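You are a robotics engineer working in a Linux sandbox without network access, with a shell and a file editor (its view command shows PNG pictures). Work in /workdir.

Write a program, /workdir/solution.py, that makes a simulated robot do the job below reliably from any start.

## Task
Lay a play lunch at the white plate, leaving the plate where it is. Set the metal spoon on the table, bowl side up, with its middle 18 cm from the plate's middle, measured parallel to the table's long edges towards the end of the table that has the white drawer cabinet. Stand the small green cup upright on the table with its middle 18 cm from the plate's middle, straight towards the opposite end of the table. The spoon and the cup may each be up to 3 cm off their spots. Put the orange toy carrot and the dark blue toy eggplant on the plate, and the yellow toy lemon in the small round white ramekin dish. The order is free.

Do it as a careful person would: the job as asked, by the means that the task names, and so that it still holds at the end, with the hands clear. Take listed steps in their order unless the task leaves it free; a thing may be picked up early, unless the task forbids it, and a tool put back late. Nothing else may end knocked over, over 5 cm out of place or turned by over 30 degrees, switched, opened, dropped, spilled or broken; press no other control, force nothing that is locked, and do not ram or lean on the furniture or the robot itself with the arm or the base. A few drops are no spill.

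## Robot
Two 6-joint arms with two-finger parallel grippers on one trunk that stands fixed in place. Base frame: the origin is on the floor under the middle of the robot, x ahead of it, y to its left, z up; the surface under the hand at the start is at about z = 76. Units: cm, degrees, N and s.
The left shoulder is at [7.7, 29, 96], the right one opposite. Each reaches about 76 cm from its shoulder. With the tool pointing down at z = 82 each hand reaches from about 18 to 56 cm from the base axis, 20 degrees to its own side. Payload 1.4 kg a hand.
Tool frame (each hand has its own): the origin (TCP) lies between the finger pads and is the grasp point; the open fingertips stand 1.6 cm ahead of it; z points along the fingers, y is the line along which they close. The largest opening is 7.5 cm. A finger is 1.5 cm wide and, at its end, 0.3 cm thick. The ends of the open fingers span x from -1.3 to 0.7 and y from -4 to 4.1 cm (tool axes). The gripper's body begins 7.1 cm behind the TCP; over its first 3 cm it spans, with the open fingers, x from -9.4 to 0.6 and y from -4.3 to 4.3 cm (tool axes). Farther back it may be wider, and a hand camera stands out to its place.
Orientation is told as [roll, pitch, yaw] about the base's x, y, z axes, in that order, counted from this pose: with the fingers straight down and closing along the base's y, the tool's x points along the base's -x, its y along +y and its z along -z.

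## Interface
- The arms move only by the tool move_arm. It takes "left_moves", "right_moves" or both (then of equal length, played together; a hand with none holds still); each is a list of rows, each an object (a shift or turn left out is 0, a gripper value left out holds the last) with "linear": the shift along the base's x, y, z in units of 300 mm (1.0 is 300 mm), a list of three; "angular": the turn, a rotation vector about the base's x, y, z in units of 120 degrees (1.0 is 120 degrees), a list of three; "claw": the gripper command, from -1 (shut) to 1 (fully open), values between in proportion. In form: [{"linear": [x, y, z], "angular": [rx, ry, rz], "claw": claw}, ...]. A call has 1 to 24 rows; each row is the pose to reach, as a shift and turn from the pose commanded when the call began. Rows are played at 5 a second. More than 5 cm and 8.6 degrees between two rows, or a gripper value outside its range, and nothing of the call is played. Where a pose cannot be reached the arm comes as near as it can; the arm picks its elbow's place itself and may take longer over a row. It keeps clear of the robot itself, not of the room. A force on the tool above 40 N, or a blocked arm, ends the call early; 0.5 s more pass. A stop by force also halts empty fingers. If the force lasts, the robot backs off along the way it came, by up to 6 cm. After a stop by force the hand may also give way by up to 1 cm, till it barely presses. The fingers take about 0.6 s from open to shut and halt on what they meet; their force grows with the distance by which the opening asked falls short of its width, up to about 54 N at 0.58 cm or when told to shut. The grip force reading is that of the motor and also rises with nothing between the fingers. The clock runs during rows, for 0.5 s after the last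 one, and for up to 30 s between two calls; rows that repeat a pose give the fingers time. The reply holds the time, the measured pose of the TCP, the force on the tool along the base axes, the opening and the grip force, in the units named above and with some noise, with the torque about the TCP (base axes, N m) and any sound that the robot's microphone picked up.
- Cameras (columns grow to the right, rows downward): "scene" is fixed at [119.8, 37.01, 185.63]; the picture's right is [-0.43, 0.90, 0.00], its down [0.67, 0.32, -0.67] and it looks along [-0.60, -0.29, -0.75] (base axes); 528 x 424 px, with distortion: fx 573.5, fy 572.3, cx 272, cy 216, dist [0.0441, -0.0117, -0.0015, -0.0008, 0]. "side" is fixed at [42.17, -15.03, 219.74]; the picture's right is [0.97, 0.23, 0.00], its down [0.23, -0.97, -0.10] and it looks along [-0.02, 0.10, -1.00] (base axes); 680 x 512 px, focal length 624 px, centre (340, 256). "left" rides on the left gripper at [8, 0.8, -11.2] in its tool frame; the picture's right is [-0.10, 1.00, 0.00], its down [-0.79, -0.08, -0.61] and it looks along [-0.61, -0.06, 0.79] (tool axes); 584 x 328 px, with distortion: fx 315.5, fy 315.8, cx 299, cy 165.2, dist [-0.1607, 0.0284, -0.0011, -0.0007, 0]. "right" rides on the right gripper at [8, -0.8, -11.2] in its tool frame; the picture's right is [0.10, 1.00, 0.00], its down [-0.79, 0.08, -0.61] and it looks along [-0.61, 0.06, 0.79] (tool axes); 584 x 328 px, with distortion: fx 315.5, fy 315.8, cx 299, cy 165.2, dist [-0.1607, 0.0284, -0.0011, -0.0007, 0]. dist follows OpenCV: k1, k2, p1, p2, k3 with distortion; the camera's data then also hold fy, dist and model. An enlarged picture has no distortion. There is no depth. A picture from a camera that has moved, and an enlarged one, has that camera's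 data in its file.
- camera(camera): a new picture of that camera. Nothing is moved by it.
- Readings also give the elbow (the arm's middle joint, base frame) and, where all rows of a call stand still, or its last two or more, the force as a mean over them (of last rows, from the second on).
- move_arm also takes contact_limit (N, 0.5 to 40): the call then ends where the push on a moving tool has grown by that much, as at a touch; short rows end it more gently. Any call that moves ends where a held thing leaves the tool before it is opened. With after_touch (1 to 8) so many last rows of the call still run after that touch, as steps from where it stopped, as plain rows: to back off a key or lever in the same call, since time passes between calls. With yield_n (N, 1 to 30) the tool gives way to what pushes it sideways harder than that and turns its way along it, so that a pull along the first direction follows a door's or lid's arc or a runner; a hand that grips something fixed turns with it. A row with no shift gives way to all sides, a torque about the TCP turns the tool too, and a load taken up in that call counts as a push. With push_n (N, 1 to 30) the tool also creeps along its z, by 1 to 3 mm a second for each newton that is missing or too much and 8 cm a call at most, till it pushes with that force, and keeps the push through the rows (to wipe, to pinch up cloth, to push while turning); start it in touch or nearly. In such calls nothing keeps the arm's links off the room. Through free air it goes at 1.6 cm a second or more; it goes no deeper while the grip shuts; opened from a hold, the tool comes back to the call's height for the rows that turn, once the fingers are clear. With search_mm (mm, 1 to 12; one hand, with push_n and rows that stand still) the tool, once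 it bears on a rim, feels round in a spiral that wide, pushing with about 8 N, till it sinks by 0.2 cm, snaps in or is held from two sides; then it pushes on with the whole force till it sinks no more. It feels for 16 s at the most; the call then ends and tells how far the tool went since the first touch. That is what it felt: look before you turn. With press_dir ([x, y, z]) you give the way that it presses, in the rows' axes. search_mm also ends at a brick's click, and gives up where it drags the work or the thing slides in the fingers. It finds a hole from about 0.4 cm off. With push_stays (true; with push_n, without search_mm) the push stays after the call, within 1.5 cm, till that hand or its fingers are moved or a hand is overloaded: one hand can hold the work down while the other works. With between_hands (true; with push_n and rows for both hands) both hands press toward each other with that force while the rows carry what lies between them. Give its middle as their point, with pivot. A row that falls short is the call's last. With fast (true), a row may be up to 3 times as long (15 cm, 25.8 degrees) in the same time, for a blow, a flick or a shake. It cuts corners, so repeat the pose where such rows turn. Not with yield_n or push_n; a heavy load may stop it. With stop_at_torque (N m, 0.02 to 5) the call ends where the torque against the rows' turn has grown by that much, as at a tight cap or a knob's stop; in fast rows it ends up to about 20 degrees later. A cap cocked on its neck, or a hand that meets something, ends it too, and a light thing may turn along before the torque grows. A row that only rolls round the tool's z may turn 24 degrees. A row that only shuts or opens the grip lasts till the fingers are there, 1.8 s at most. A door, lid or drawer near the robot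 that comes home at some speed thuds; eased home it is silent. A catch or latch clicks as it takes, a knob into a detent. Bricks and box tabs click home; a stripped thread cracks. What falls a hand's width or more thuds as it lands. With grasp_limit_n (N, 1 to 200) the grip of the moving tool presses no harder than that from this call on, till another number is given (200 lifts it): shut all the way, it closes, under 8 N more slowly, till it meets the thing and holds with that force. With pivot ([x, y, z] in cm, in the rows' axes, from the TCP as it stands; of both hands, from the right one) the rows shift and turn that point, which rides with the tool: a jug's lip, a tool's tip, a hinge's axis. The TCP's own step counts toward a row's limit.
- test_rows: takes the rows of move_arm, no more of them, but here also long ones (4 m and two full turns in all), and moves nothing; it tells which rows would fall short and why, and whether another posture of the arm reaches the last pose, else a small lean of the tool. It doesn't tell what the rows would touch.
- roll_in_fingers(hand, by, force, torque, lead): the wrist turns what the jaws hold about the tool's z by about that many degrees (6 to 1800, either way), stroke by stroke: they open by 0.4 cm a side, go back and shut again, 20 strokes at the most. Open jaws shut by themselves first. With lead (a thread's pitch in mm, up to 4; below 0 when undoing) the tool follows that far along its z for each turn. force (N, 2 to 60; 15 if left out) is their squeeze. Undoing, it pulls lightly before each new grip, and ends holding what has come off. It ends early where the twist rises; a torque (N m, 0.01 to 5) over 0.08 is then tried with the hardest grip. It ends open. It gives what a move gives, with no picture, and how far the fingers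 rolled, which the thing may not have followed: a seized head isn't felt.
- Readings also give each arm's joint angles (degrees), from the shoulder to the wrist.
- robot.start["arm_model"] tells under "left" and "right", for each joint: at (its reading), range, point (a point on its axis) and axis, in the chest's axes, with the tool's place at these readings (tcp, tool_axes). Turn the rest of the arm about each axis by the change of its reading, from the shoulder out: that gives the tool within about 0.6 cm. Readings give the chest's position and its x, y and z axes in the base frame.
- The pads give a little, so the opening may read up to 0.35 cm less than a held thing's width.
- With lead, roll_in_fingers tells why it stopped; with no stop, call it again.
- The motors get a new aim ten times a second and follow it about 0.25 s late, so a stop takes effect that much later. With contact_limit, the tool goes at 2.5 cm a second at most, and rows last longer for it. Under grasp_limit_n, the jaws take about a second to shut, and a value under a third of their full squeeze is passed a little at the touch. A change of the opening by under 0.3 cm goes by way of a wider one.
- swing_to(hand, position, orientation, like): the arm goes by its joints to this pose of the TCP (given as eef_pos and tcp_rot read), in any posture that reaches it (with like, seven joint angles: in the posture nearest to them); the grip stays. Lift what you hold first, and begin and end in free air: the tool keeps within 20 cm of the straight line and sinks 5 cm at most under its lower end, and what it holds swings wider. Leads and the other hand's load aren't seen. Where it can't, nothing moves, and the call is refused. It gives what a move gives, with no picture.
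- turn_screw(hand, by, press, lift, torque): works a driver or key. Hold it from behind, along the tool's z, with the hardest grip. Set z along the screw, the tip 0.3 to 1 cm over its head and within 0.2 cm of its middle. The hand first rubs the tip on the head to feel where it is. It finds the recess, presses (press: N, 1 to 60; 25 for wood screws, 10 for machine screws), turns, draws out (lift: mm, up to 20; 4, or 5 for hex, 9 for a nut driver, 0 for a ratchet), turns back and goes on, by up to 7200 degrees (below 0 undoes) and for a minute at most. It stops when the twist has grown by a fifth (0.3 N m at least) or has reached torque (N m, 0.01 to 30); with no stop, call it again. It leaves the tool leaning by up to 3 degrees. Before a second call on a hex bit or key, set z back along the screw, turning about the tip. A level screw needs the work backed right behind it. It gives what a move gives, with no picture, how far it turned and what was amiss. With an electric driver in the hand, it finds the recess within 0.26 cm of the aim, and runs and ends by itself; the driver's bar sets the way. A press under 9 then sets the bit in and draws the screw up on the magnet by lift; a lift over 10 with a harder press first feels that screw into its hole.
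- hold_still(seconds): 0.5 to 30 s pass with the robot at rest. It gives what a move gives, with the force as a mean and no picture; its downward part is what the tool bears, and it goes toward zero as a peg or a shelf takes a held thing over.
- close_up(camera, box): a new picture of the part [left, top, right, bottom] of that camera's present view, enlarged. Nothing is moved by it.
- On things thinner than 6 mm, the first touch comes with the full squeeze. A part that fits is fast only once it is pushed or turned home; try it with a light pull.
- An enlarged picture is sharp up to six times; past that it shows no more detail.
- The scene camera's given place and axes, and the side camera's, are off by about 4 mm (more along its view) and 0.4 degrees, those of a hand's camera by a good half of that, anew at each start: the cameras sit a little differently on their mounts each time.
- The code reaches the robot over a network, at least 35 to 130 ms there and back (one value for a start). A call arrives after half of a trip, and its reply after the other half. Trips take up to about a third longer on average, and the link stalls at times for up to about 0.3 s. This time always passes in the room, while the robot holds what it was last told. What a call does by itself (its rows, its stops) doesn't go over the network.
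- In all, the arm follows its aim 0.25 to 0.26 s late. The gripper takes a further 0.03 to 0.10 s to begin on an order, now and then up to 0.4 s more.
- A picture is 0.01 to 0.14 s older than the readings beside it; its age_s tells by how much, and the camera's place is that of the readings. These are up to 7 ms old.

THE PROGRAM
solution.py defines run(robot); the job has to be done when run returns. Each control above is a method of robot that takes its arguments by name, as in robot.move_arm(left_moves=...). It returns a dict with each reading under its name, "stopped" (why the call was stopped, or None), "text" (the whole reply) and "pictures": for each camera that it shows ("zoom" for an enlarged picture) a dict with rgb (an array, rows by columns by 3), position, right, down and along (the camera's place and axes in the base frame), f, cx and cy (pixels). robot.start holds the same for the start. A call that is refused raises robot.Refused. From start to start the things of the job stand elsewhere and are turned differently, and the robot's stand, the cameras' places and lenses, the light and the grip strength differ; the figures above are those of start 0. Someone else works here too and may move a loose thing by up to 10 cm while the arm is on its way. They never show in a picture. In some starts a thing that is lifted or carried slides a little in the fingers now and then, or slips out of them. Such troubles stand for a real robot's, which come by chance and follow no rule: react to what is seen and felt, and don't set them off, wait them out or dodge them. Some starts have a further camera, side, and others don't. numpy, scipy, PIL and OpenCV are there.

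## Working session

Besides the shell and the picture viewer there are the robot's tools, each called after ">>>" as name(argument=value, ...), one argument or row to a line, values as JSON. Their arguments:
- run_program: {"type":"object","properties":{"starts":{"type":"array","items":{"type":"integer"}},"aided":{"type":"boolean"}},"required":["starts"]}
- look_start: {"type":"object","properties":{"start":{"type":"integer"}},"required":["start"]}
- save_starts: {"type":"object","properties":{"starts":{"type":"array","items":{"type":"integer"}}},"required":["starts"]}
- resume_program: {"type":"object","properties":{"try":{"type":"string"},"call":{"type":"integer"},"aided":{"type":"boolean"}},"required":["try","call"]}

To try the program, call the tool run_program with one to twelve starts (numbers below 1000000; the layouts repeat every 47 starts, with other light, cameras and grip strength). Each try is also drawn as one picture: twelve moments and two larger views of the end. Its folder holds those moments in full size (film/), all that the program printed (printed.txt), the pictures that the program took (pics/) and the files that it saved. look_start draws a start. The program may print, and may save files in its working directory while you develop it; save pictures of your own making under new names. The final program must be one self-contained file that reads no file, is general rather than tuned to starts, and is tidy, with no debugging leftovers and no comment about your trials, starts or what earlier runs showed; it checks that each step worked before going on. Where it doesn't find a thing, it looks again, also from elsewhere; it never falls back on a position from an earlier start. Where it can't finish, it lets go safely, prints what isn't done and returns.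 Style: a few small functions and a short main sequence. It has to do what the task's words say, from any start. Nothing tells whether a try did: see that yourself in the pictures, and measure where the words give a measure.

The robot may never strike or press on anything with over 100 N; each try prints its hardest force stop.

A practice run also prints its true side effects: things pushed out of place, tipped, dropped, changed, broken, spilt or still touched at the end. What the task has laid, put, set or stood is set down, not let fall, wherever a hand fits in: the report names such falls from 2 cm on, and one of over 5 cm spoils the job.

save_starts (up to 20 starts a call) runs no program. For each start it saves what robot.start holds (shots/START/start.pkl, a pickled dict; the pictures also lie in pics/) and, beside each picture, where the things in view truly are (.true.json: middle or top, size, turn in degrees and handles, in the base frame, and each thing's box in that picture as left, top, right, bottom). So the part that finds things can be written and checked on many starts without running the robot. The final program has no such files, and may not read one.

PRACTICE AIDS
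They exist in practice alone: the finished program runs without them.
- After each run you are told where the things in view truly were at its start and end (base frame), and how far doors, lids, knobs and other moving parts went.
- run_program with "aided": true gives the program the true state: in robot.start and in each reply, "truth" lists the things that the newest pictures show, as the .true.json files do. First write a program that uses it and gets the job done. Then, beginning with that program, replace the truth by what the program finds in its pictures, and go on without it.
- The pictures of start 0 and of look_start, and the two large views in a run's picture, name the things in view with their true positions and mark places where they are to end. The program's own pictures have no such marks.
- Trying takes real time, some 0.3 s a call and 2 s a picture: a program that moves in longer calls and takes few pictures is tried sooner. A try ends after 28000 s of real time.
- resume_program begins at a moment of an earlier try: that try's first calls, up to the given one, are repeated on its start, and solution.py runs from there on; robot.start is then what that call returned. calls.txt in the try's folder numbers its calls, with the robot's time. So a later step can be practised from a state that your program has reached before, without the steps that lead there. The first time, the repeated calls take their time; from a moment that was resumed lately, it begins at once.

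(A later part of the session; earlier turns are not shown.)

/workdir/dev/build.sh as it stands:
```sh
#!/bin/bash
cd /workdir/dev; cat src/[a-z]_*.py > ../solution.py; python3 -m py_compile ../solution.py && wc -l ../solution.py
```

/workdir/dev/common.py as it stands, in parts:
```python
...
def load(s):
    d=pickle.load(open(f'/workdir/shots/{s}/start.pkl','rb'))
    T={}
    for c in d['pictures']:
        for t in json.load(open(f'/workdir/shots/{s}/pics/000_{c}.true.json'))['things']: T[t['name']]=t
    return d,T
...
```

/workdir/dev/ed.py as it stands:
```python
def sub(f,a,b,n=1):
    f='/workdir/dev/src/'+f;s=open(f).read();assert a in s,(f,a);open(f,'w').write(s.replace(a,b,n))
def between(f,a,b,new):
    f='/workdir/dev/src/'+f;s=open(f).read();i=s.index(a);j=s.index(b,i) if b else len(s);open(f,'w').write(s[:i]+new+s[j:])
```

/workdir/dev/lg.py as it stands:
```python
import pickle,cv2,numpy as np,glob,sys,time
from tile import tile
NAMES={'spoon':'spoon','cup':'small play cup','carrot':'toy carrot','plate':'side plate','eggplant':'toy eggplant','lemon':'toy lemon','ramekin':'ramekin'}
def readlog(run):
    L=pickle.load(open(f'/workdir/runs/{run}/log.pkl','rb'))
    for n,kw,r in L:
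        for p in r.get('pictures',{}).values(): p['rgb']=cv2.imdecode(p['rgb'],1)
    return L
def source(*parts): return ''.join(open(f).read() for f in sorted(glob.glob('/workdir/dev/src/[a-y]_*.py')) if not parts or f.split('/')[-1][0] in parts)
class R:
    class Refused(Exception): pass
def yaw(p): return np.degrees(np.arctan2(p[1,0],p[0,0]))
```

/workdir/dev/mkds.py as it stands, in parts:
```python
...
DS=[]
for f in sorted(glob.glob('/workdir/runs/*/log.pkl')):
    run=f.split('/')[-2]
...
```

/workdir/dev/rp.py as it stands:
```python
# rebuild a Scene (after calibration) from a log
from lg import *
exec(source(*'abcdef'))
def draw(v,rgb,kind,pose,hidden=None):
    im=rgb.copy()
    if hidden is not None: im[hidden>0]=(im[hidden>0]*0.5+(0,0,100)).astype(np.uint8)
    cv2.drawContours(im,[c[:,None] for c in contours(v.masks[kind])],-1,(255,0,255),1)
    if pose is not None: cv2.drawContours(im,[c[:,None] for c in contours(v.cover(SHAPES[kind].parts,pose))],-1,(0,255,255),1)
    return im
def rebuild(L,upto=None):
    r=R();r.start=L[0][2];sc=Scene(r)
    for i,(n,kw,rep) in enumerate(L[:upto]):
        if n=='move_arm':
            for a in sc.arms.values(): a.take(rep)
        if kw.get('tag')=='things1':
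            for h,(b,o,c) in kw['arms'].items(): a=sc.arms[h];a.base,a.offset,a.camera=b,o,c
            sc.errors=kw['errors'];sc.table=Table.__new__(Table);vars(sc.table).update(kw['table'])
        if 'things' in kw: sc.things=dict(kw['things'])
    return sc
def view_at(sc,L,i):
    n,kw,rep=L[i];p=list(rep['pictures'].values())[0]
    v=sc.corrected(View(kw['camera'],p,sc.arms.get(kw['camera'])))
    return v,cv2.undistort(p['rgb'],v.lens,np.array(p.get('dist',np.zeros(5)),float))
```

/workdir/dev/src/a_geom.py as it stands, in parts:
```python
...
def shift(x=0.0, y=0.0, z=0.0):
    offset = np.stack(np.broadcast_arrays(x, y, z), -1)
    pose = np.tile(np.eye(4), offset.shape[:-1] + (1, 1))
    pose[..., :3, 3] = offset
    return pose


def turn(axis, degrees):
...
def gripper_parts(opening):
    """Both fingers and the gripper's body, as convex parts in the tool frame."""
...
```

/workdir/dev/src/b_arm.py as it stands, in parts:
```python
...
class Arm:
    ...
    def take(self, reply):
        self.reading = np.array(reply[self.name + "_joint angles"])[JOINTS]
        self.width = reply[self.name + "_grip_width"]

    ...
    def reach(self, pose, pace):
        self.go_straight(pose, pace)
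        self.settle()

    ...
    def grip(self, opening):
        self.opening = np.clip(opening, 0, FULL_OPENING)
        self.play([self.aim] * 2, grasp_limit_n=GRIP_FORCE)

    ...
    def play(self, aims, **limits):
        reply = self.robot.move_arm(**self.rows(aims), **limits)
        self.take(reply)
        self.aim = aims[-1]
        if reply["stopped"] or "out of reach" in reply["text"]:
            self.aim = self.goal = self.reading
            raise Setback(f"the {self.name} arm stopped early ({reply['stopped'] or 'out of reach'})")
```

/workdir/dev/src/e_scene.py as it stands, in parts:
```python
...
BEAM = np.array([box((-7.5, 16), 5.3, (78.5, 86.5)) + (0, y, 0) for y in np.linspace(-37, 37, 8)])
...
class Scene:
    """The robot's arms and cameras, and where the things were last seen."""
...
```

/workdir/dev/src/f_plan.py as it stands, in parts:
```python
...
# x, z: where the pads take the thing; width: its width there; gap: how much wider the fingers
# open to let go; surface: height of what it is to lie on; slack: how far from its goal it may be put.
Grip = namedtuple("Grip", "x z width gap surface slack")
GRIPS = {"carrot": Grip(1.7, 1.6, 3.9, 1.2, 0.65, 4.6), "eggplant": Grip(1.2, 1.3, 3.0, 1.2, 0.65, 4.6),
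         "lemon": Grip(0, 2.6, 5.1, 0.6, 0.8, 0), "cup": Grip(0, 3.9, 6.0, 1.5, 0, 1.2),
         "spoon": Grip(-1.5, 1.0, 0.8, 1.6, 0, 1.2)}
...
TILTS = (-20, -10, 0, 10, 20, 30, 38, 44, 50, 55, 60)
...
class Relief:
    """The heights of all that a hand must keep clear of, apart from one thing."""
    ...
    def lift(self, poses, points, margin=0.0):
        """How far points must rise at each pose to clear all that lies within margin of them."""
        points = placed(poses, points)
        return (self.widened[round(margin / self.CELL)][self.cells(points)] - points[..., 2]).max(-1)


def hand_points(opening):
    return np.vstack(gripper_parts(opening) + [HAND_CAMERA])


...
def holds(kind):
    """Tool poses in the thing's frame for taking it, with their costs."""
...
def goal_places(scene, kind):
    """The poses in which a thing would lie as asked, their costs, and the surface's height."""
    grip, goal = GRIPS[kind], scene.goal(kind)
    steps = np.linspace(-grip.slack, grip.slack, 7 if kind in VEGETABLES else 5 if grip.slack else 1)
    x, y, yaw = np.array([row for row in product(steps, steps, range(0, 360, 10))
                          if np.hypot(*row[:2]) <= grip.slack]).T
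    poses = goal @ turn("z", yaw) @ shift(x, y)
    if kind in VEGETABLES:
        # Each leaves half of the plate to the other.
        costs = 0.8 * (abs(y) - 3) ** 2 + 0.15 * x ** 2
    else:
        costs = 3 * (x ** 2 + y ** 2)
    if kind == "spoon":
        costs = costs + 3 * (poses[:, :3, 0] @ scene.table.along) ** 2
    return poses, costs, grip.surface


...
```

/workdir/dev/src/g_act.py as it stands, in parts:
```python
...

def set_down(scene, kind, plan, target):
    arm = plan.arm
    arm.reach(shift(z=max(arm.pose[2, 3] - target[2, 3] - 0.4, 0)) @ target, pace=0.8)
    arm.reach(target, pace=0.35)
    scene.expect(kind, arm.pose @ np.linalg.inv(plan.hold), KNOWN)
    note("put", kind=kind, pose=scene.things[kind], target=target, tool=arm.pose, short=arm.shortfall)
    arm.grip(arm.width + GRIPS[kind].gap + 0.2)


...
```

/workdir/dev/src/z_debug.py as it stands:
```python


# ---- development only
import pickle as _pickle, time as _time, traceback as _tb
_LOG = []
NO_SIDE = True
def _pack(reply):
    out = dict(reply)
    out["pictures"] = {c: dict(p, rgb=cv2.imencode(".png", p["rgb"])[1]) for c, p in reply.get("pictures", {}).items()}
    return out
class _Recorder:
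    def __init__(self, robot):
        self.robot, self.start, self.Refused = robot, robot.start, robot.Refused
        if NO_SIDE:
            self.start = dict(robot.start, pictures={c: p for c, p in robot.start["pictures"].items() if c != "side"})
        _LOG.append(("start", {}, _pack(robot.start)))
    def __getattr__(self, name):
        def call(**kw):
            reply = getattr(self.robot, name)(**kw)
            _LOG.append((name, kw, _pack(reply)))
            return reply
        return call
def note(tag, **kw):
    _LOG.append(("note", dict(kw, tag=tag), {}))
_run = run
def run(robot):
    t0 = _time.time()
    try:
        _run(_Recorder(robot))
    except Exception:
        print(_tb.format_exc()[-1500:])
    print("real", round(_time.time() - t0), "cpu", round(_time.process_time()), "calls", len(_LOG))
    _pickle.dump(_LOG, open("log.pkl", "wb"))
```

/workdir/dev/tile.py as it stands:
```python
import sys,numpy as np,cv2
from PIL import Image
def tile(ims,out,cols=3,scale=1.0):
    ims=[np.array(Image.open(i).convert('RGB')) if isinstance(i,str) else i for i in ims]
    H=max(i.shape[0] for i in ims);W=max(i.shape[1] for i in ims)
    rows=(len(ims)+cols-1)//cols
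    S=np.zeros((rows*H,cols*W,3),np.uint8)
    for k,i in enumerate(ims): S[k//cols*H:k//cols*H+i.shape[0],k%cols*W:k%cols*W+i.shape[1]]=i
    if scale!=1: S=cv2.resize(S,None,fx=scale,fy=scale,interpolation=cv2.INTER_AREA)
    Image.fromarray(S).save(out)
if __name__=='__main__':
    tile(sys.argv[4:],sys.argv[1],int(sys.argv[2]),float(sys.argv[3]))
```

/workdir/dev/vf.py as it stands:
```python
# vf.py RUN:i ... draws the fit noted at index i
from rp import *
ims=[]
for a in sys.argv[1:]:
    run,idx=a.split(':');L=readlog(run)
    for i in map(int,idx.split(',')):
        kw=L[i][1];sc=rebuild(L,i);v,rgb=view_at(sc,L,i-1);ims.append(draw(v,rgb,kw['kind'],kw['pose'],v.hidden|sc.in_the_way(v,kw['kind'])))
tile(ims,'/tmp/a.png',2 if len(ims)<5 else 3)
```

View /workdir/runs/017_start246/film.png

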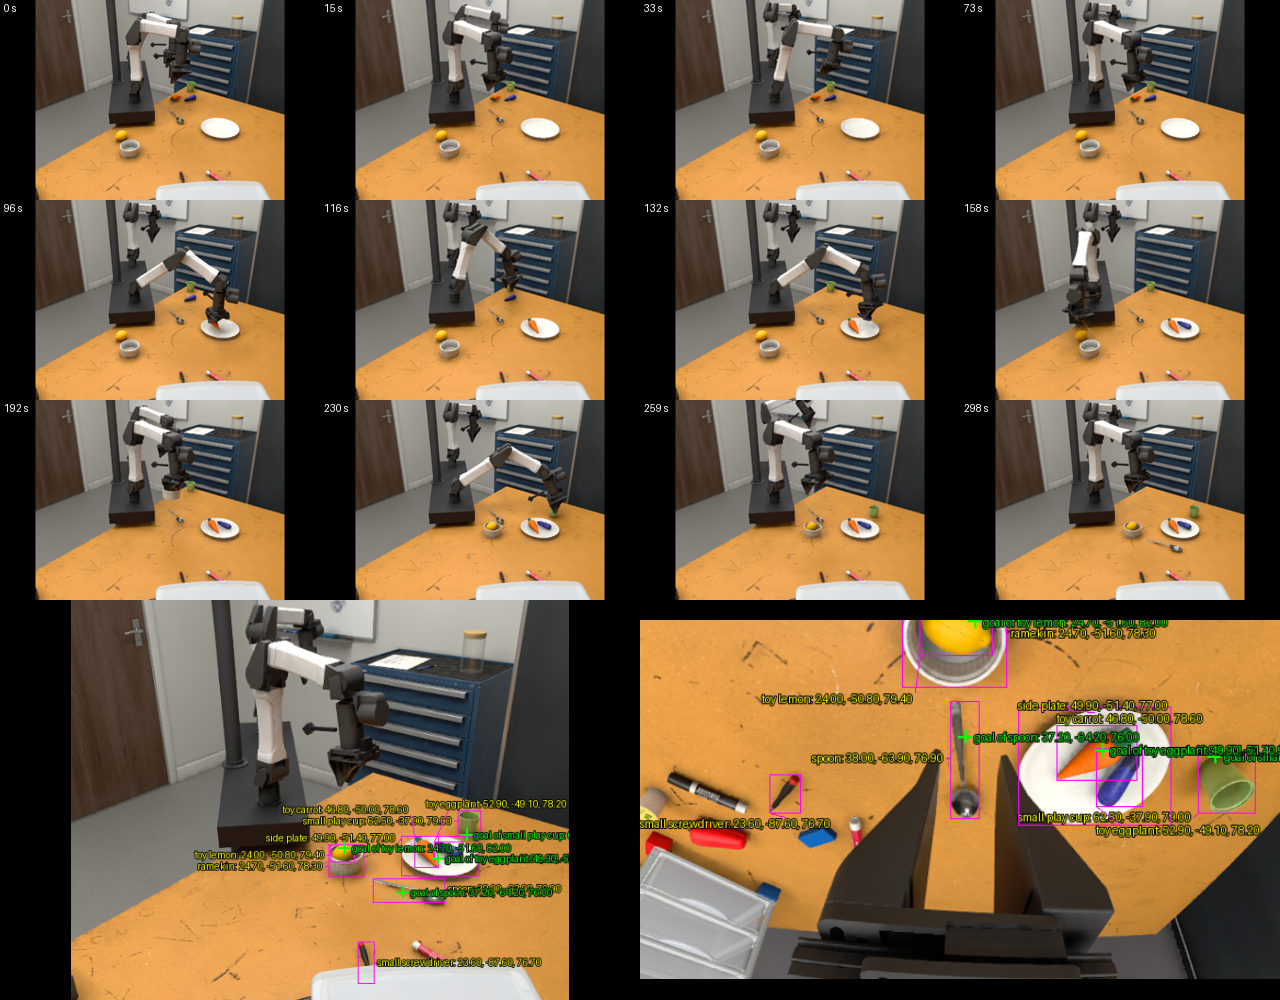

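```bash
cd /workdir/dev; cat > rel.py <<'E'
from lg import *
import os
out=[];oth=[]
for f in sorted(glob.glob('/workdir/runs/*/log.pkl')):
    run=f.split('/')[-2]
    if run[:3]<sys.argv[1] or run[:3]=='far': continue
    L=pickle.load(open(f,'rb'));T={}
    for i,(n,kw,r) in enumerate(L):
        for x in r.get('truth',[]) or []: T[x['name']]=x
        if kw.get('tag')=='plan': arm=kw['arm'];tilt=round(np.degrees(np.arccos(-kw['hold'][2,2])))
        if kw.get('tag')=='target' and kw['kind']=='ramekin': rz=kw['pose'][2,3]
        if kw.get('tag')=='plan': rz=76
        if kw.get('tag')=='put' and L[i+1][0]=='move_arm':
            _,k2,r2=L[i+1];ask=(k2[arm+'_moves'][-1]['claw']+1)*3.75;got=r2[arm+'_grip_width']
            if kw['kind']=='lemon': out.append((got-ask,f"{run[4:].replace('start','')} t{tilt} {got-ask:.2f} put{kw['pose'][2,3]-76.8:.1f} rz{rz-76:.1f} true{T['toy lemon']['centre'][2]-79.33:.1f}" if T else ''))
            else: oth.append(got-ask)
print(np.percentile(oth,(0,5,50,95,100)).round(2));print(' | '.join(o[1] for o in sorted(out)))
E
python3 rel.py 009
```

```text
[-0.07 -0.04  0.    0.03  0.08]
152 t10 -0.42 put0.3 rz0.3 true0.1 | 246 t10 -0.35 put0.5 rz0.5 true0.3 | 18 t10 -0.22 put0.4 rz-0.2 true0.1 | 340 t20 -0.22 put0.1 rz0.5 true-0.0 | 28 t20 -0.21 put0.4 rz0.0 true0.5 | 32 t20 -0.20 put0.0 rz0.2 true0.1 | 8 t20 -0.09 put-0.1 rz-0.1 true-0.0 | 47 t20 -0.05 put0.5 rz-0.1 true0.5 | 1 t10 -0.04 put0.4 rz0.0 true0.6 | 27 t20 -0.04 put0.4 rz-0.2 true0.2 | 75 t10 -0.04 put0.3 rz-0.1 true0.3 | 95 t10 -0.04 put0.5 rz-0.2 true0.4 | 19 t30 -0.03 put0.6 rz-0.1 true0.3 | 144 t44 -0.03 put0.9 rz0.3 true0.6 | 14 t20 -0.02 put0.4 rz-0.1 true0.5 | 4 t10 -0.02 put0.4 rz0.0 true0.4 | 6 t10 -0.02 put0.9 rz0.0 true1.0 | 22 t20 -0.02 put-0.1 rz-0.3 true0.1 | 23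 t20 -0.02 put0.5 rz-0.4 true0.4 | 25 t20 -0.02 put-0.0 rz-0.0 true-0.0 | 33 t20 -0.02 put0.8 rz0.0 true0.1 | 94 t20 -0.02 put0.5 rz-0.1 true0.7 | 15 t20 -0.01 put0.4 rz0.1 true0.5 | 3 t44 -0.01 put1.2 rz0.0 true1.0 | 31 t20 -0.01 put-0.1 rz-0.2 true-0.0 | 5 t20 -0.01 put0.0 rz0.0 true0.2 | 67 t10 -0.01 put0.5 rz-0.0 true-0.0 | 12 t10 0.00 put0.2 rz0.0 true0.4 | 16 t20 0.00 put0.0 rz-0.3 true0.4 | 21 t20 0.00 put0.4 rz0.0 true0.5 | 30 t20 0.00 put0.3 rz-0.1 true0.1 | 50 t44 0.00 put1.2 rz0.3 true1.0 | 7 t10 0.00 put0.4 rz0.2 true0.5 | 20 t10 0.01 put0.2 rz0.0 true0.3 | 24 t20 0.01 put0.5 rz-0.0 true0.6 | 29 t10 0.01 put0.3 rz-0.2 true0.6 | 72 t30 0.01 put0.7 rz-0.0 true0.7 | 97 t44 0.01 put1.1 rz0.2 true0.8 | 11 t20 0.01 put0.4 rz0.0 true0.4 | 9 t20 0.01 put0.6 rz0.0 true0.8 | 17 t10 0.02 put0.7 rz0.1 true-0.0 | 74 t10 0.02 put0.4 rz0.0 true0.5 | 58 t10 0.02 put0.3 rz0.3 true0.1 | 13 t10 0.03 put1.2 rz0.0 true1.3 | 26 t10 0.03 put0.3 rz-0.3 true0.7 | 2 t20 0.03 put0.5 rz0.0 true0.5 | 0 t20 0.04 put0.4 rz0.0 true0.6 | 10 t20 0.04 put0.5 rz0.0 true0.6
```

```bash
cd /workdir/dev; python3 - <<'E'
from rp import *
class S: pass
sc=Scene.__new__(Scene);sc.things={'ramekin':shift(50,0,76)};sc.table=S();sc.table.clutter=np.zeros((0,3));sc.beam=BEAM;sc.arms={}
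rel=Relief(sc,'lemon');H,_=holds('lemon')
print('tilt   ',TILTS)
for op in(5.4,5.6,5.7,5.8,6.0,6.2):
    th=shift(50,0,76.8)@turn('z',np.arange(0,90,10))
    c=np.array([rel.lift(th@h,hand_points(op),0) for h in H])
    print(op,'min',c.min(1).round(1),'max',c.max(1).round(1))
print(gripper_parts(0)[0][:27].round(2)[2::3])
E
```

```text
tilt    (-20, -10, 0, 10, 20, 30, 38, 44, 50, 55, 60)
5.4 min [ 1.4  1.   0.6  0.2 -0.2  0.1  0.3  0.5  0.7  0.9  1.1] max [ 1.4  1.   0.6  0.2 -0.1  0.6  0.8  1.   1.1  1.2  1.4]
5.6 min [ 1.4  1.   0.6  0.2 -0.1  0.6  0.8  1.   1.1  1.2  1.4] max [1.4 1.  0.6 0.2 0.4 0.6 0.8 1.  1.1 1.2 1.4]
5.7 min [1.4 1.  0.6 0.2 0.4 0.6 0.8 1.  1.1 1.2 1.4] max [1.4 1.  0.6 0.2 0.4 0.6 0.8 1.  1.1 1.2 1.4]
5.8 min [1.4 1.  0.6 0.2 0.4 0.6 0.8 1.  1.1 1.2 1.4] max [1.4 1.  1.2 0.2 0.4 0.6 0.8 1.  1.1 1.2 1.4]
6.0 min [1.4 1.  0.6 0.2 0.4 0.6 0.8 1.  1.1 1.2 1.4] max [1.7 1.5 1.2 0.9 0.9 1.1 1.3 1.4 1.5 1.6 1.7]
6.2 min [1.4 1.5 1.2 0.9 0.7 0.6 0.8 1.  1.1 1.2 1.4] max [1.7 1.5 1.2 0.9 0.9 1.1 1.3 1.4 1.5 1.6 1.7]
[[-0.9   0.3   1.6 ]
 [-1.38  0.44  1.1 ]
 [-1.86  0.57  0.6 ]
 [-2.44  0.74  0.  ]
 [-3.01  0.9  -0.6 ]
 [-3.59  1.06 -1.2 ]
 [-4.36  1.34 -2.  ]
 [-5.7   1.97 -3.4 ]
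 [-9.4   2.7  -5.  ]]
```

```bash
cd /workdir/dev; python3 - <<'E'
from ed import *
sub('f_plan.py','"lemon": Grip(0, 2.6, 5.1, 0.6, 0.8, 0)','"lemon": Grip(0, 2.6, 5.1, 0.6, 1.5, 0)')
sub('f_plan.py','surface: height of what it is to lie on;','height: how far above the table it is let go;')
sub('f_plan.py','"x z width gap surface slack"','"x z width gap height slack"')
sub('f_plan.py','return poses, costs, grip.surface','return poses, costs, grip.height')
sub('f_plan.py',"their costs, and the surface's height.","their costs, and the height for letting go.")
sub('g_act.py','''    arm.grip(arm.width + GRIPS[kind].gap + 0.2)
''','''    let_go(arm, GRIPS[kind].gap)
''')
sub('g_act.py','''def set_down(''','''def let_go(arm, gap):
    """Open the fingers. Wedged in a dish they would lift it, so then take hold again and let go higher up."""
    for tries_left in (2, 1, 0):
        arm.grip(arm.width + gap)
        if arm.width > arm.opening - 0.15 or not tries_left:
            return
        arm.grip(0)
        arm.reach(shift(z=0.6) @ arm.pose, pace=0.35)


def set_down(''')
E
./build.sh; sed -i 's/^NO_SIDE = True/NO_SIDE = False/' src/z_debug.py; ./build.sh; python3 sh.py 017_start58 017_start72| cut -c1-150 | grep -e look -e PLAN -e ===
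```

```text
1235 ../solution.py
1235 ../solution.py
===== 017_start58
56 52.4 look scene missing ['spoon']
59 77.1 look left missing ['spoon']
62 79.1 look left missing ['spoon']
65 81.2 look left missing ['spoon']
68 83.0 look left missing []
71 86.5 PLAN carrot right tilt 10 
109 117.4 look scene missing ['spoon']
112 124.5 look left missing ['spoon']
115 126.6 look left missing ['spoon']
118 128.6 look left missing ['spoon']
121 131.2 look left missing []
124 135.1 PLAN eggplant right tilt 20 
168 177.0 look scene missing ['spoon']
171 183.0 look left missing ['spoon']
174 185.0 look left missing ['spoon']
177 187.1 look left missing []
180 190.8 PLAN lemon right tilt 10 
218 218.9 look scene missing ['spoon']
221 225.5 look left missing ['spoon']
224 227.5 look left missing ['spoon']
227 229.5 look left missing []
230 233.2 PLAN cup right tilt 30 
266 261.8 look scene missing ['spoon']
269 268.4 look left missing ['spoon']
272 270.4 look left missing ['spoon']
275 272.4 look left missing ['spoon']
278 275.3 look left missing []
281 278.8 PLAN spoon right tilt 10 
318 308.6 look scene missing []
===== 017_start72
52 46.2 look scene missing ['cup']
55 70.6 look left missing []
58 72.1 PLAN carrot left tilt 38 
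95 107.2 look scene missing []
97 107.2 PLAN eggplant left tilt 44 
136 145.6 look scene missing []
138 145.6 PLAN lemon right tilt 30 
180 183.1 look scene missing []
182 183.1 PLAN cup left tilt 44 
223 220.5 look scene missing []
225 220.5 PLAN spoon right tilt 38 
263 257.3 look scene missing []
```

```bash
cd /workdir/dev; python3 - <<'E'
from ed import *
sub('z_debug.py','        if NO_SIDE:\n','        if NO_SIDE and round(robot.start["left_eef_pos"][0] * 100) % 2:\n            print("no side")\n')
sub('z_debug.py','NO_SIDE = False','NO_SIDE = True')
sub('z_debug.py','''cv2.imencode(".png", p["rgb"])[1]''','''cv2.imencode(".png", p["rgb"], [cv2.IMWRITE_PNG_COMPRESSION, 3])[1]''')
E
./build.sh
```

```text
1236 ../solution.py
```

>>> run_program(
  starts=[246,152,199,238,48,49,51,52,53,54,55,56],
  aided=true,
)

```text
start 246: the program ran to its end; ended at 299 s after 232 calls; force stops 0; side effects: none; picture: runs/018_start246/film.png
truly, at the start (base frame, cm): spoon middle [29.0, -34.1, 76.9], turned -75.0 degrees; work table top [42.4, -77.8, 76.0], turned -135.0 degrees; small play cup middle [45.4, 1.3, 79.0], turned -41.0 degrees; toy carrot middle [32.8, -11.8, 78.0], turned -133.0 degrees; side plate middle [49.9, -51.5, 77.0], turned -135.0 degrees; toy eggplant middle [41.9, -13.8, 77.6], turned 23.0 degrees; toy lemon middle [-1.6, -53.8, 78.5], turned -141.0 degrees; ramekin middle [2.6, -65.5, 78.3], turned -172.0 degrees
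truly, at the end (base frame, cm): spoon middle [37.8, -63.7, 76.9], turned -50.0 degrees; work table top [42.4, -77.8, 76.0], turned -135.0 degrees; small play cup middle [62.8, -38.1, 79.0], turned -85.0 degrees; toy carrot middle [46.8, -50.4, 78.6], turned 111.0 degrees; side plate middle [49.9, -51.5, 77.0], turned -135.0 degrees; toy eggplant middle [52.5, -48.9, 78.2], turned -49.0 degrees; toy lemon middle [2.6, -65.7, 79.3], turned -89.0 degrees; ramekin middle [2.6, -65.5, 78.3], turned -172.0 degrees; small screwdriver middle [23.6, -87.6, 76.7], turned -88.0 degrees
The lunch is laid.
real 645 cpu 91 calls 285

start 152: the program ran to its end; ended at 266 s after 204 calls; force stops 0; side effects: none; picture: runs/018_start152/film.png
truly, at the start (base frame, cm): spoon middle [29.0, -34.1, 76.9], turned -75.0 degrees; work table top [42.4, -77.8, 76.0], turned -135.0 degrees; small play cup middle [45.4, 1.3, 79.0], turned -41.0 degrees; toy carrot middle [32.8, -11.8, 78.0], turned -133.0 degrees; side plate middle [49.9, -51.5, 77.0], turned -135.0 degrees; toy eggplant middle [41.9, -13.8, 77.6], turned 23.0 degrees; toy lemon middle [-1.6, -53.8, 78.5], turned -141.0 degrees; ramekin middle [2.6, -65.5, 78.3], turned -172.0 degrees
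truly, at the end (base frame, cm): spoon middle [37.9, -63.6, 76.9], turned -52.0 degrees; work table top [42.4, -77.8, 76.0], turned -135.0 degrees; small play cup middle [62.7, -37.9, 79.0], turned -93.0 degrees; toy carrot middle [47.0, -51.1, 78.6], turned 120.0 degrees; side plate middle [49.9, -51.5, 77.0], turned -135.0 degrees; toy eggplant middle [52.2, -48.2, 78.2], turned -41.0 degrees; toy lemon middle [2.1, -65.6, 79.3], turned -110.0 degrees; ramekin middle [2.6, -65.6, 78.3], turned -171.0 degrees; small screwdriver middle [23.6, -87.6, 76.7], turned -88.0 degrees
no side
The lunch is laid.
real 578 cpu 74 calls 253

start 199: the program ran to its end; ended at 311 s after 239 calls; force stops 0; side effects: none; picture: runs/018_start199/film.png
truly, at the start (base frame, cm): spoon middle [29.0, -34.1, 76.9], turned -75.0 degrees; work table top [42.4, -77.8, 76.0], turned -135.0 degrees; small play cup middle [45.4, 1.3, 79.0], turned -41.0 degrees; toy carrot middle [32.8, -11.8, 78.0], turned -133.0 degrees; side plate middle [49.9, -51.5, 77.0], turned -135.0 degrees; toy eggplant middle [41.9, -13.8, 77.6], turned 23.0 degrees; toy lemon middle [-1.6, -53.8, 78.5], turned -141.0 degrees; ramekin middle [2.6, -65.5, 78.3], turned -172.0 degrees
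truly, at the end (base frame, cm): spoon middle [37.8, -63.8, 76.9], turned -50.0 degrees; work table top [42.4, -77.8, 76.0], turned -135.0 degrees; small play cup middle [63.2, -38.6, 79.0], turned -87.0 degrees; toy carrot middle [49.9, -48.3, 78.6], turned -180.0 degrees; side plate middle [49.9, -51.5, 77.0], turned -135.0 degrees; toy eggplant middle [48.6, -53.9, 78.2], turned -32.0 degrees; toy lemon middle [1.9, -65.2, 79.3], turned -142.0 degrees; ramekin middle [2.5, -65.5, 78.3], turned -173.0 degrees; small screwdriver middle [23.6, -87.6, 76.7], turned -88.0 degrees
no side
Setback: the spoon is not where it was
The lunch is laid.
real 679 cpu 80 calls 293

start 238: the program ran to its end; ended at 238 s after 198 calls; force stops 0; side effects: none; picture: runs/018_start238/film.png
truly, at the start (base frame, cm): spoon middle [38.0, 17.3, 76.9], turned 15.0 degrees; work table top [81.3, 46.0, 76.0], turned -45.0 degrees; small play cup middle [12.4, 51.2, 79.0], turned 172.0 degrees; toy carrot middle [23.5, 28.7, 78.0], turned 73.0 degrees; side plate middle [51.3, 50.8, 77.0], turned -45.0 degrees; toy eggplant middle [20.2, 43.1, 77.6], turned -169.0 degrees; toy lemon middle [47.7, 3.8, 78.5], turned 140.0 degrees; ramekin middle [68.9, 16.6, 78.3], turned -59.0 degrees
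truly, at the end (base frame, cm): spoon middle [63.8, 37.4, 76.9], turned 32.0 degrees; work table top [81.3, 46.0, 76.0], turned -45.0 degrees; small play cup middle [38.9, 63.4, 79.0], turned 141.0 degrees; toy carrot middle [49.8, 47.1, 78.6], turned -59.0 degrees; side plate middle [51.3, 50.8, 77.0], turned -45.0 degrees; toy eggplant middle [53.5, 52.7, 78.2], turned -48.0 degrees; toy lemon middle [68.6, 16.3, 79.3], turned 179.0 degrees; ramekin middle [68.9, 16.6, 78.3], turned -59.0 degrees
no side
The lunch is laid.
real 530 cpu 62 calls 247

start 48: the program ran to its end; ended at 351 s after 265 calls; force stops 0; side effects: none; picture: runs/018_start48/film.png
truly, at the start (base frame, cm): spoon middle [38.7, -12.5, 76.9], turned -30.0 degrees; work table top [80.0, -25.0, 76.0], turned -90.0 degrees; small play cup middle [44.8, 17.0, 79.0], turned -137.0 degrees; toy carrot middle [27.3, 9.6, 78.0], turned 89.0 degrees; side plate middle [66.5, 0.1, 77.0], turned -90.0 degrees; toy eggplant middle [30.6, 28.1, 77.6], turned -48.0 degrees; toy lemon middle [34.7, -42.2, 78.5], turned -148.0 degrees; ramekin middle [49.0, -45.2, 78.3], turned -69.0 degrees
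truly, at the end (base frame, cm): spoon middle [66.1, -18.0, 76.9], turned 10.0 degrees; work table top [80.0, -25.0, 76.0], turned -90.0 degrees; small play cup middle [66.7, 17.9, 79.0], turned -128.0 degrees; toy carrot middle [64.2, 2.2, 78.6], turned 40.0 degrees; side plate middle [66.5, 0.1, 77.0], turned -90.0 degrees; toy eggplant middle [67.3, -3.0, 78.2], turned 21.0 degrees; toy lemon middle [49.0, -45.3, 79.3], turned 139.0 degrees; ramekin middle [49.0, -45.2, 78.3], turned -69.0 degrees; recorder power switch middle [27.9, -87.9, 82.4], turned to -11.0 degrees (shut -11.0, open 11.0); memory stick middle [33.9, -87.9, 83.9], turned -90.0 degrees
truly, parts that move: recorder power switch turns from -11 (shut) to 11 (open) degrees: -11 at the start, -11 to -11 on the way, -11 at the end
The lunch is laid.
real 793 cpu 99 calls 323

start 49: the program ran to its end; ended at 305 s after 237 calls; force stops 0; side effects: none; picture: runs/018_start49/film.png
truly, at the start (base frame, cm): spoon middle [37.9, -11.4, 76.9], turned -30.0 degrees; work table top [90.0, -30.0, 76.0], turned -90.0 degrees; small play cup middle [60.6, 27.1, 79.0], turned 134.0 degrees; toy carrot middle [51.9, 4.5, 78.0], turned -24.0 degrees; side plate middle [68.0, -16.0, 77.0], turned -90.0 degrees; toy eggplant middle [39.2, 19.8, 77.6], turned 20.0 degrees; toy lemon middle [32.2, -36.9, 78.5], turned -77.0 degrees; ramekin middle [45.9, -39.6, 78.3], turned 46.0 degrees
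truly, at the end (base frame, cm): spoon middle [68.0, -33.0, 76.9], turned 1.0 degrees; work table top [90.0, -30.0, 76.0], turned -90.0 degrees; small play cup middle [68.2, 1.9, 79.0], turned 123.0 degrees; toy carrot middle [68.8, -18.1, 78.6], turned 10.0 degrees; side plate middle [68.0, -16.0, 77.0], turned -90.0 degrees; toy eggplant middle [65.2, -12.6, 78.2], turned 10.0 degrees; toy lemon middle [45.8, -39.6, 79.3], turned 1.0 degrees; ramekin middle [45.9, -39.6, 78.3], turned 46.0 degrees
The lunch is laid.
real 625 cpu 84 calls 286

start 51: the program ran to its end; ended at 269 s after 200 calls; force stops 0; side effects: none; picture: runs/018_start51/film.png
truly, at the start (base frame, cm): spoon middle [42.8, -17.5, 76.9], turned -30.0 degrees; work table top [80.0, -25.0, 76.0], turned -90.0 degrees; small play cup middle [33.7, 34.0, 79.0], turned -98.0 degrees; toy carrot middle [27.0, 6.8, 78.0], turned 3.0 degrees; side plate middle [57.4, 13.5, 77.0], turned -90.0 degrees; toy eggplant middle [24.2, 13.9, 77.6], turned -167.0 degrees; toy lemon middle [24.5, -21.1, 78.5], turned 135.0 degrees; ramekin middle [42.2, -44.4, 78.3], turned -74.0 degrees
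truly, at the end (base frame, cm): spoon middle [56.9, -5.0, 76.9], turned 8.0 degrees; work table top [80.0, -25.0, 76.0], turned -90.0 degrees; small play cup middle [56.6, 31.3, 79.0], turned -110.0 degrees; toy carrot middle [52.9, 12.9, 78.6], turned -122.0 degrees; side plate middle [57.2, 13.5, 77.0], turned -91.0 degrees; toy eggplant middle [59.2, 14.2, 78.2], turned -80.0 degrees; toy lemon middle [41.1, -45.0, 79.3], turned 118.0 degrees; ramekin middle [42.2, -44.5, 78.3], turned -75.0 degrees; recorder power switch middle [27.9, -87.9, 82.4], turned to -11.0 degrees (shut -11.0, open 11.0); memory stick middle [33.9, -87.9, 83.9], turned -90.0 degrees
truly, parts that move: recorder power switch turns from -11 (shut) to 11 (open) degrees: -11 at the start, -11 to -11 on the way, -11 at the end
no side
The lunch is laid.
real 615 cpu 77 calls 251

start 52: the program ran to its end; ended at 339 s after 253 calls; force stops 0; side effects: none; picture: runs/018_start52/film.png
truly, at the start (base frame, cm): spoon middle [27.9, -9.5, 76.9], turned -30.0 degrees; work table top [80.0, -30.0, 76.0], turned -90.0 degrees; small play cup middle [46.2, 15.4, 79.0], turned -54.0 degrees; toy carrot middle [29.8, 4.8, 78.0], turned 170.0 degrees; side plate middle [62.6, -3.8, 77.0], turned -90.0 degrees; toy eggplant middle [29.6, 25.1, 77.6], turned -152.0 degrees; toy lemon middle [34.7, -34.0, 78.5], turned 103.0 degrees; ramekin middle [47.2, -42.3, 78.3], turned -50.0 degrees
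truly, at the end (base frame, cm): spoon middle [62.3, -21.5, 76.9], turned 1.0 degrees; work table top [80.0, -30.0, 76.0], turned -90.0 degrees; small play cup middle [62.2, 14.3, 79.0], turned -46.0 degrees; toy carrot middle [61.4, -6.8, 78.6], turned -169.0 degrees; side plate middle [62.6, -3.8, 77.0], turned -90.0 degrees; toy eggplant middle [62.1, -0.6, 78.2], turned -179.0 degrees; toy lemon middle [47.1, -42.2, 79.3], turned 141.0 degrees; ramekin middle [47.2, -42.3, 78.3], turned -50.0 degrees
no side
The lunch is laid.
real 749 cpu 95 calls 313

start 53: the program ran to its end; ended at 279 s after 215 calls; force stops 0; side effects: none; picture: runs/018_start53/film.png
truly, at the start (base frame, cm): spoon middle [47.9, -6.0, 76.9], turned -30.0 degrees; work table top [85.0, -20.0, 76.0], turned -90.0 degrees; small play cup middle [43.6, 35.5, 79.0], turned 138.0 degrees; toy carrot middle [27.6, 12.1, 78.0], turned -82.0 degrees; side plate middle [60.2, 13.4, 77.0], turned -90.0 degrees; toy eggplant middle [37.5, 12.9, 77.6], turned 77.0 degrees; toy lemon middle [31.3, -35.6, 78.5], turned 167.0 degrees; ramekin middle [49.0, -21.2, 78.3], turned 106.0 degrees
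truly, at the end (base frame, cm): spoon middle [60.3, -4.6, 76.9], turned -21.0 degrees; work table top [85.0, -20.0, 76.0], turned -90.0 degrees; small play cup middle [60.2, 31.5, 79.0], turned 133.0 degrees; toy carrot middle [58.6, 10.7, 78.6], turned -25.0 degrees; side plate middle [60.2, 13.4, 77.0], turned -90.0 degrees; toy eggplant middle [61.0, 16.7, 78.2], turned 172.0 degrees; toy lemon middle [48.7, -21.4, 79.3], turned -147.0 degrees; ramekin middle [49.0, -21.2, 78.3], turned 106.0 degrees; memory stick middle [38.9, -82.9, 83.9], turned -90.0 degrees
truly, parts that move: recorder power switch turns from -11 (shut) to 11 (open) degrees: -11 at the start, -11 to -11 on the way, -11 at the end
no side
The lunch is laid.
real 606 cpu 72 calls 264

start 54: the program ran to its end; ended at 289 s after 226 calls; force stops 0; side effects: none; picture: runs/018_start54/film.png
truly, at the start (base frame, cm): spoon middle [38.2, -12.1, 76.9], turned -30.0 degrees; work table top [85.0, -20.0, 76.0], turned -90.0 degrees; small play cup middle [49.8, 24.5, 79.0], turned -76.0 degrees; toy carrot middle [34.5, 5.8, 78.0], turned 16.0 degrees; side plate middle [63.0, 5.7, 77.0], turned -90.0 degrees; toy eggplant middle [36.1, 24.1, 77.6], turned -21.0 degrees; toy lemon middle [39.1, -28.2, 78.5], turned 104.0 degrees; ramekin middle [52.9, -31.2, 78.3], turned -176.0 degrees
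truly, at the end (base frame, cm): spoon middle [63.1, -12.0, 76.9], turned 10.0 degrees; work table top [85.0, -20.0, 76.0], turned -90.0 degrees; small play cup middle [62.5, 22.7, 79.0], turned -85.0 degrees; toy carrot middle [60.4, 2.7, 78.6], turned -45.0 degrees; side plate middle [63.0, 5.7, 77.0], turned -90.0 degrees; toy eggplant middle [62.6, 8.4, 78.2], turned -10.0 degrees; toy lemon middle [53.0, -31.2, 79.3], turned 172.0 degrees; ramekin middle [52.9, -31.2, 78.3], turned -176.0 degrees; recorder power switch middle [32.9, -82.9, 82.4], turned to -11.0 degrees (shut -11.0, open 11.0)
truly, parts that move: recorder power switch turns from -11 (shut) to 11 (open) degrees: -11 at the start, -11 to -11 on the way, -11 at the end
The lunch is laid.
real 633 cpu 81 calls 275

start 55: the program ran to its end; ended at 297 s after 226 calls; force stops 0; side effects: none; picture: runs/018_start55/film.png
truly, at the start (base frame, cm): spoon middle [47.3, -16.3, 76.9], turned -30.0 degrees; work table top [85.0, -25.0, 76.0], turned -90.0 degrees; small play cup middle [35.2, 33.7, 79.0], turned 122.0 degrees; toy carrot middle [34.4, 7.1, 78.0], turned 52.0 degrees; side plate middle [64.4, 14.0, 77.0], turned -90.0 degrees; toy eggplant middle [47.4, 20.6, 77.6], turned 162.0 degrees; toy lemon middle [35.6, -40.5, 78.5], turned 70.0 degrees; ramekin middle [59.2, -39.1, 78.3], turned 54.0 degrees
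truly, at the end (base frame, cm): spoon middle [63.9, -4.7, 76.9], turned -21.0 degrees; work table top [85.0, -25.0, 76.0], turned -90.0 degrees; small play cup middle [64.5, 31.6, 79.0], turned 109.0 degrees; toy carrot middle [63.8, 16.5, 78.6], turned -180.0 degrees; side plate middle [64.4, 14.0, 77.0], turned -90.0 degrees; toy eggplant middle [64.5, 10.1, 78.2], turned -168.0 degrees; toy lemon middle [59.3, -39.1, 79.3], turned -2.0 degrees; ramekin middle [59.2, -39.1, 78.3], turned 54.0 degrees
truly, parts that move: recorder power switch turns from -11 (shut) to 11 (open) degrees: -11 at the start, -11 to -11 on the way, -11 at the end
The lunch is laid.
real 669 cpu 77 calls 275

start 56: the program ran to its end; ended at 309 s after 231 calls; force stops 0; side effects: none; picture: runs/018_start56/film.png
truly, at the start (base frame, cm): spoon middle [33.5, -2.7, 76.9], turned -30.0 degrees; work table top [85.0, -20.0, 76.0], turned -90.0 degrees; small play cup middle [40.4, 32.9, 79.0], turned -34.0 degrees; toy carrot middle [37.1, 12.0, 78.0], turned 0.0 degrees; side plate middle [61.6, 9.8, 77.0], turned -90.0 degrees; toy eggplant middle [36.8, 20.3, 77.6], turned -85.0 degrees; toy lemon middle [33.7, -16.1, 78.5], turned -89.0 degrees; ramekin middle [53.6, -36.0, 78.3], turned 113.0 degrees
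truly, at the end (base frame, cm): spoon middle [61.2, -8.1, 76.9], turned 10.0 degrees; work table top [85.0, -20.0, 76.0], turned -90.0 degrees; small play cup middle [61.2, 27.7, 79.0], turned -32.0 degrees; toy carrot middle [61.6, 12.6, 78.6], turned -1.0 degrees; side plate middle [61.6, 9.8, 77.0], turned -90.0 degrees; toy eggplant middle [61.3, 6.2, 78.2], turned -150.0 degrees; toy lemon middle [53.4, -36.1, 79.3], turned -169.0 degrees; ramekin middle [53.6, -36.0, 78.3], turned 113.0 degrees; recorder power switch middle [32.9, -82.9, 82.4], turned to -11.0 degrees (shut -11.0, open 11.0)
truly, parts that move: recorder power switch turns from -11 (shut) to 11 (open) degrees: -11 at the start, -11 to -11 on the way, -11 at the end; tilt lock knob turns from 0 (shut) to 90 (open) degrees: 0 at the start, 0 to 0 on the way, 0 at the end
no side
Setback: the eggplant is not where it was
The lunch is laid.
real 669 cpu 87 calls 286
```

```bash
cd /workdir/dev; python3 ev.py $(ls ../runs | grep ^018); python3 rel.py 018;  python3 sh.py 018_start56 018_start199 | cut -c1-170 | grep -B3 -A6 setback;  python3 sh.py 018_start48 018_start52 | grep PLAN
```

```text
start152 spoon 1.0 cup 0.9 car 2.9 egg 4.0 lem 0.5 plate 0.0 ram 0.1 falls ['lem0.7'] weak ['spo0.63']  
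start199 spoon 0.8 cup 0.6 car 3.2 egg 2.7 lem 0.7 plate 0.0 ram 0.1 falls [] weak ['spo0.24'] [(235, 'the spoon is not where')] 
start238 spoon 0.7 cup 0.4 car 4.0 egg 2.9 lem 0.4 plate 0.0 ram 0.0 falls ['lem0.8'] weak ['egg0.59']  
start246 spoon 0.8 cup 0.7 car 3.3 egg 3.7 lem 0.2 plate 0.0 ram 0.0 falls [] weak []  [(149, 'scene', ['plate']), (152, 'side', []), (190, 'scene', ['plate'])]
start48 spoon 0.4 cup 0.3 car 3.1 egg 3.2 lem 0.1 plate 0.0 ram 0.0 falls ['lem0.8'] weak []  
start49 spoon 1.0 cup 0.2 car 2.2 egg 4.4 lem 0.1 plate 0.0 ram 0.0 falls ['lem0.9'] weak []  
start51 spoon 0.6 cup 0.6 car 4.3 egg 2.1 lem 1.2 plate 0.2 ram 0.1 falls ['lem0.8'] weak ['spo0.60']  [(52, 'scene', ['eggplant']), (55, 'left', ['eggplant']), (58, 'left', [])]
start52 spoon 0.4 cup 0.4 car 3.2 egg 3.2 lem 0.1 plate 0.0 ram 0.0 falls ['car1.0', 'lem0.9'] weak []  [(53, 'scene', ['cup']), (56, 'left', ['cup']), (59, 'left', [])]
start53 spoon 0.1 cup 0.1 car 3.1 egg 3.4 lem 0.4 plate 0.0 ram 0.0 falls ['lem1.0'] weak []  
start54 spoon 0.3 cup 1.1 car 4.0 egg 2.7 lem 0.1 plate 0.0 ram 0.0 falls ['lem0.7'] weak []  
start55 spoon 0.9 cup 0.4 car 2.6 egg 3.9 lem 0.1 plate 0.0 ram 0.0 falls ['lem0.7'] weak []  
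start56 spoon 0.4 cup 0.4 car 2.8 egg 3.6 lem 0.2 plate 0.0 ram 0.0 falls ['lem0.8'] weak ['egg0.47'] [(63, 'the eggplant is not wh')] [(75, 'scene', ['eggplant']), (78, 'left', [])]
[-0.06 -0.03  0.    0.03  0.04]
199 t10 -0.03 put0.6 rz0.4 true0.5 | 48 t10 -0.02 put0.7 rz0.0 true0.8 | 52 t10 -0.01 put0.7 rz-0.2 true0.9 | 55 t20 -0.01 put0.7 rz0.1 true0.7 | 152 t0 0.00 put0.8 rz0.4 true0.7 | 238 t44 0.00 put0.9 rz0.2 true0.8 | 246 t10 0.00 put0.7 rz0.4 true0.5 | 53 t10 0.00 put0.7 rz-0.3 true1.0 | 56 t10 0.00 put0.7 rz-0.2 true0.8 | 51 t0 0.01 put0.6 rz0.2 true0.8 | 49 t10 0.02 put0.7 rz-0.2 true0.9 | 54 t10 0.02 put0.6 rz0.0 true0.7
53 46.9 PLAN eggplant right tilt 50 
56 80.2    target eggplant at [36.16 21.7  76.09] d [-0.24  1.51  0.09] rot [-0. -0.  3.] sup 0.81 vis 0.51 w  true [36.8, 20.3, 77.6]
62 84.8    target eggplant at [36.52 22.88 76.22] d [0.12 2.68 0.22] rot [-0.  0. 34.] sup 0.47 vis 0.45 w  true [36.8, 20.3, 77.6]
63 84.8 setback {'text': 'the eggplant is not where it was'}
75 92.1 look scene missing ['eggplant']
78 98.7 look left missing []
81 100.6 PLAN eggplant right tilt 44 
84 110.2    target eggplant at [36.13 22.56 75.92] d [-0.25  2.36 -0.08] rot [-0. -0. -1.] sup 0.71 vis 0.91 w  true [36.8, 20.3, 77.6]
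88 113.0    target eggplant at [36.11 22.11 76.  ] d [-0.28  1.91  0.  ] rot [-0. -0.  2.] sup 0.75 vis 0.75 w  true [36.8, 20.3, 77.6]
93 118.4 reach {'kind': 'eggplant', 'error': array([0.11, 0.03, 0.06])}
--
228 243.7 PLAN spoon right tilt 10 
231 256.0    target spoon at [ 27.57 -34.6   76.04] d [-0.47 -0.09  0.04] rot [-0. -0.  1.] sup 1.00 vis 0.86 w  true [29.0, -34.1, 76.9]
234 257.6    target spoon at [ 28.74 -34.71  76.09] d [ 0.7  -0.2   0.09] rot [ 0.  0. 10.] sup 0.24 vis 0.83 w  true [25.6, -24.9, 76.9]
235 257.6 setback {'text': 'the spoon is not where it was'}
247 262.1 look scene missing []
249 262.1 PLAN spoon right tilt 10 
252 272.5    target spoon at [ 24.17 -25.14  76.07] d [-0.42  0.12  0.07] rot [-0. -0.  1.] sup 1.00 vis 0.86 w  true [25.6, -24.9, 76.9]
255 274.3    target spoon at [ 24.21 -25.28  76.05] d [-0.38 -0.02  0.05] rot [-0. -0.  1.] sup 1.00 vis 0.90 w  true [25.6, -24.9, 76.9]
259 278.6 reach {'kind': 'spoon', 'error': array([-0.1 , -0.12, -0.07])}
261 280.6    grip w 0.74 tool [ 23.78 -23.57  77.79] short 0.08
64 54.3 PLAN carrot right tilt 50 
110 125.2 PLAN lemon right tilt 10 
150 165.7 PLAN cup left tilt 38 
195 210.7 PLAN spoon right tilt 30 
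241 260.1 PLAN eggplant left tilt 0 relay
279 295.5 PLAN eggplant right tilt 50 
62 78.2 PLAN carrot right tilt 10 
107 119.8 PLAN lemon right tilt 10 
145 153.8 PLAN cup left tilt 38 
191 211.0 PLAN spoon right tilt 10 
232 254.2 PLAN eggplant left tilt 0 relay
275 292.2 PLAN eggplant right tilt 44 
```

```bash
cd /workdir/dev; python3 sh.py 018_start238 017_start97 018_start51| grep -e "target egg" -e "target spoon"| cut -c1-150; python3 vf.py 018_start56:56,62,84,88 018_start238:$(python3 sh.py 018_start238 | grep "target egg" | cut -d' ' -f1 | paste -sd,)
```

```text
95 102.2    target eggplant at [19.6  42.89 76.09] d [-0.35 -0.    0.09] rot [-0. -0. -0.] sup 0.77 vis 1.00 w  true [20.2, 43.1, 77.6]
98 103.6    target eggplant at [19.61 43.   76.04] d [-0.34  0.1   0.04] rot [-0. -0. -1.] sup 0.59 vis 1.00 w  true [20.2, 43.1, 77.6]
211 207.8    target spoon at [37.84 16.97 76.09] d [-0.27 -0.1   0.09] rot [ 0. -0.  0.] sup 1.00 vis 0.87 w  true [38.0, 17.3, 76.9]
214 209.4    target spoon at [37.69 17.06 76.09] d [-0.41 -0.02  0.09] rot [-0.  0.  0.] sup 1.00 vis 0.88 w  true [38.0, 17.3, 76.9]
91 90.8    target eggplant at [19.67 42.86 76.03] d [-0.17  0.03  0.03] rot [-0. -0. -1.] sup 0.76 vis 1.00 w  true [20.2, 43.1, 77.6]
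97 95.1    target eggplant at [19.71 42.97 76.01] d [-0.14  0.15  0.01] rot [-0. -0. -1.] sup 0.63 vis 1.00 w  true [20.2, 43.1, 77.6]
177 166.6    target spoon at [38.14 17.11 76.08] d [ 0.04 -0.02  0.08] rot [ 0. -0.  0.] sup 1.00 vis 0.86 w  true [38.0, 17.3, 76.9]
181 169.5    target spoon at [37.94 17.05 76.09] d [-0.17 -0.09  0.09] rot [-0.  0.  0.] sup 1.00 vis 0.90 w  true [38.0, 17.3, 76.9]
176 194.5    target spoon at [ 42.09 -17.36  76.06] d [-0.23  0.07  0.06] rot [-0. -0. -4.] sup 0.60 vis 0.85 w  true [42.8, -17.5, 76.9]
179 196.3    target spoon at [ 42.02 -17.44  76.1 ] d [-0.29 -0.01  0.1 ] rot [-0. -0. -4.] sup 0.63 vis 0.87 w  true [42.8, -17.5, 76.9]
215 232.9    target eggplant at [23.58 13.62 76.05] d [ 0.32 -0.23  0.05] rot [-0. -0.  0.] sup 1.00 vis 1.00 w  true [24.2, 13.9, 77.6]
219 235.5    target eggplant at [23.66 13.61 76.04] d [ 0.39 -0.25  0.04] rot [-0. -0. -0.] sup 1.00 vis 1.00 w  true [24.2, 13.9, 77.6]
```

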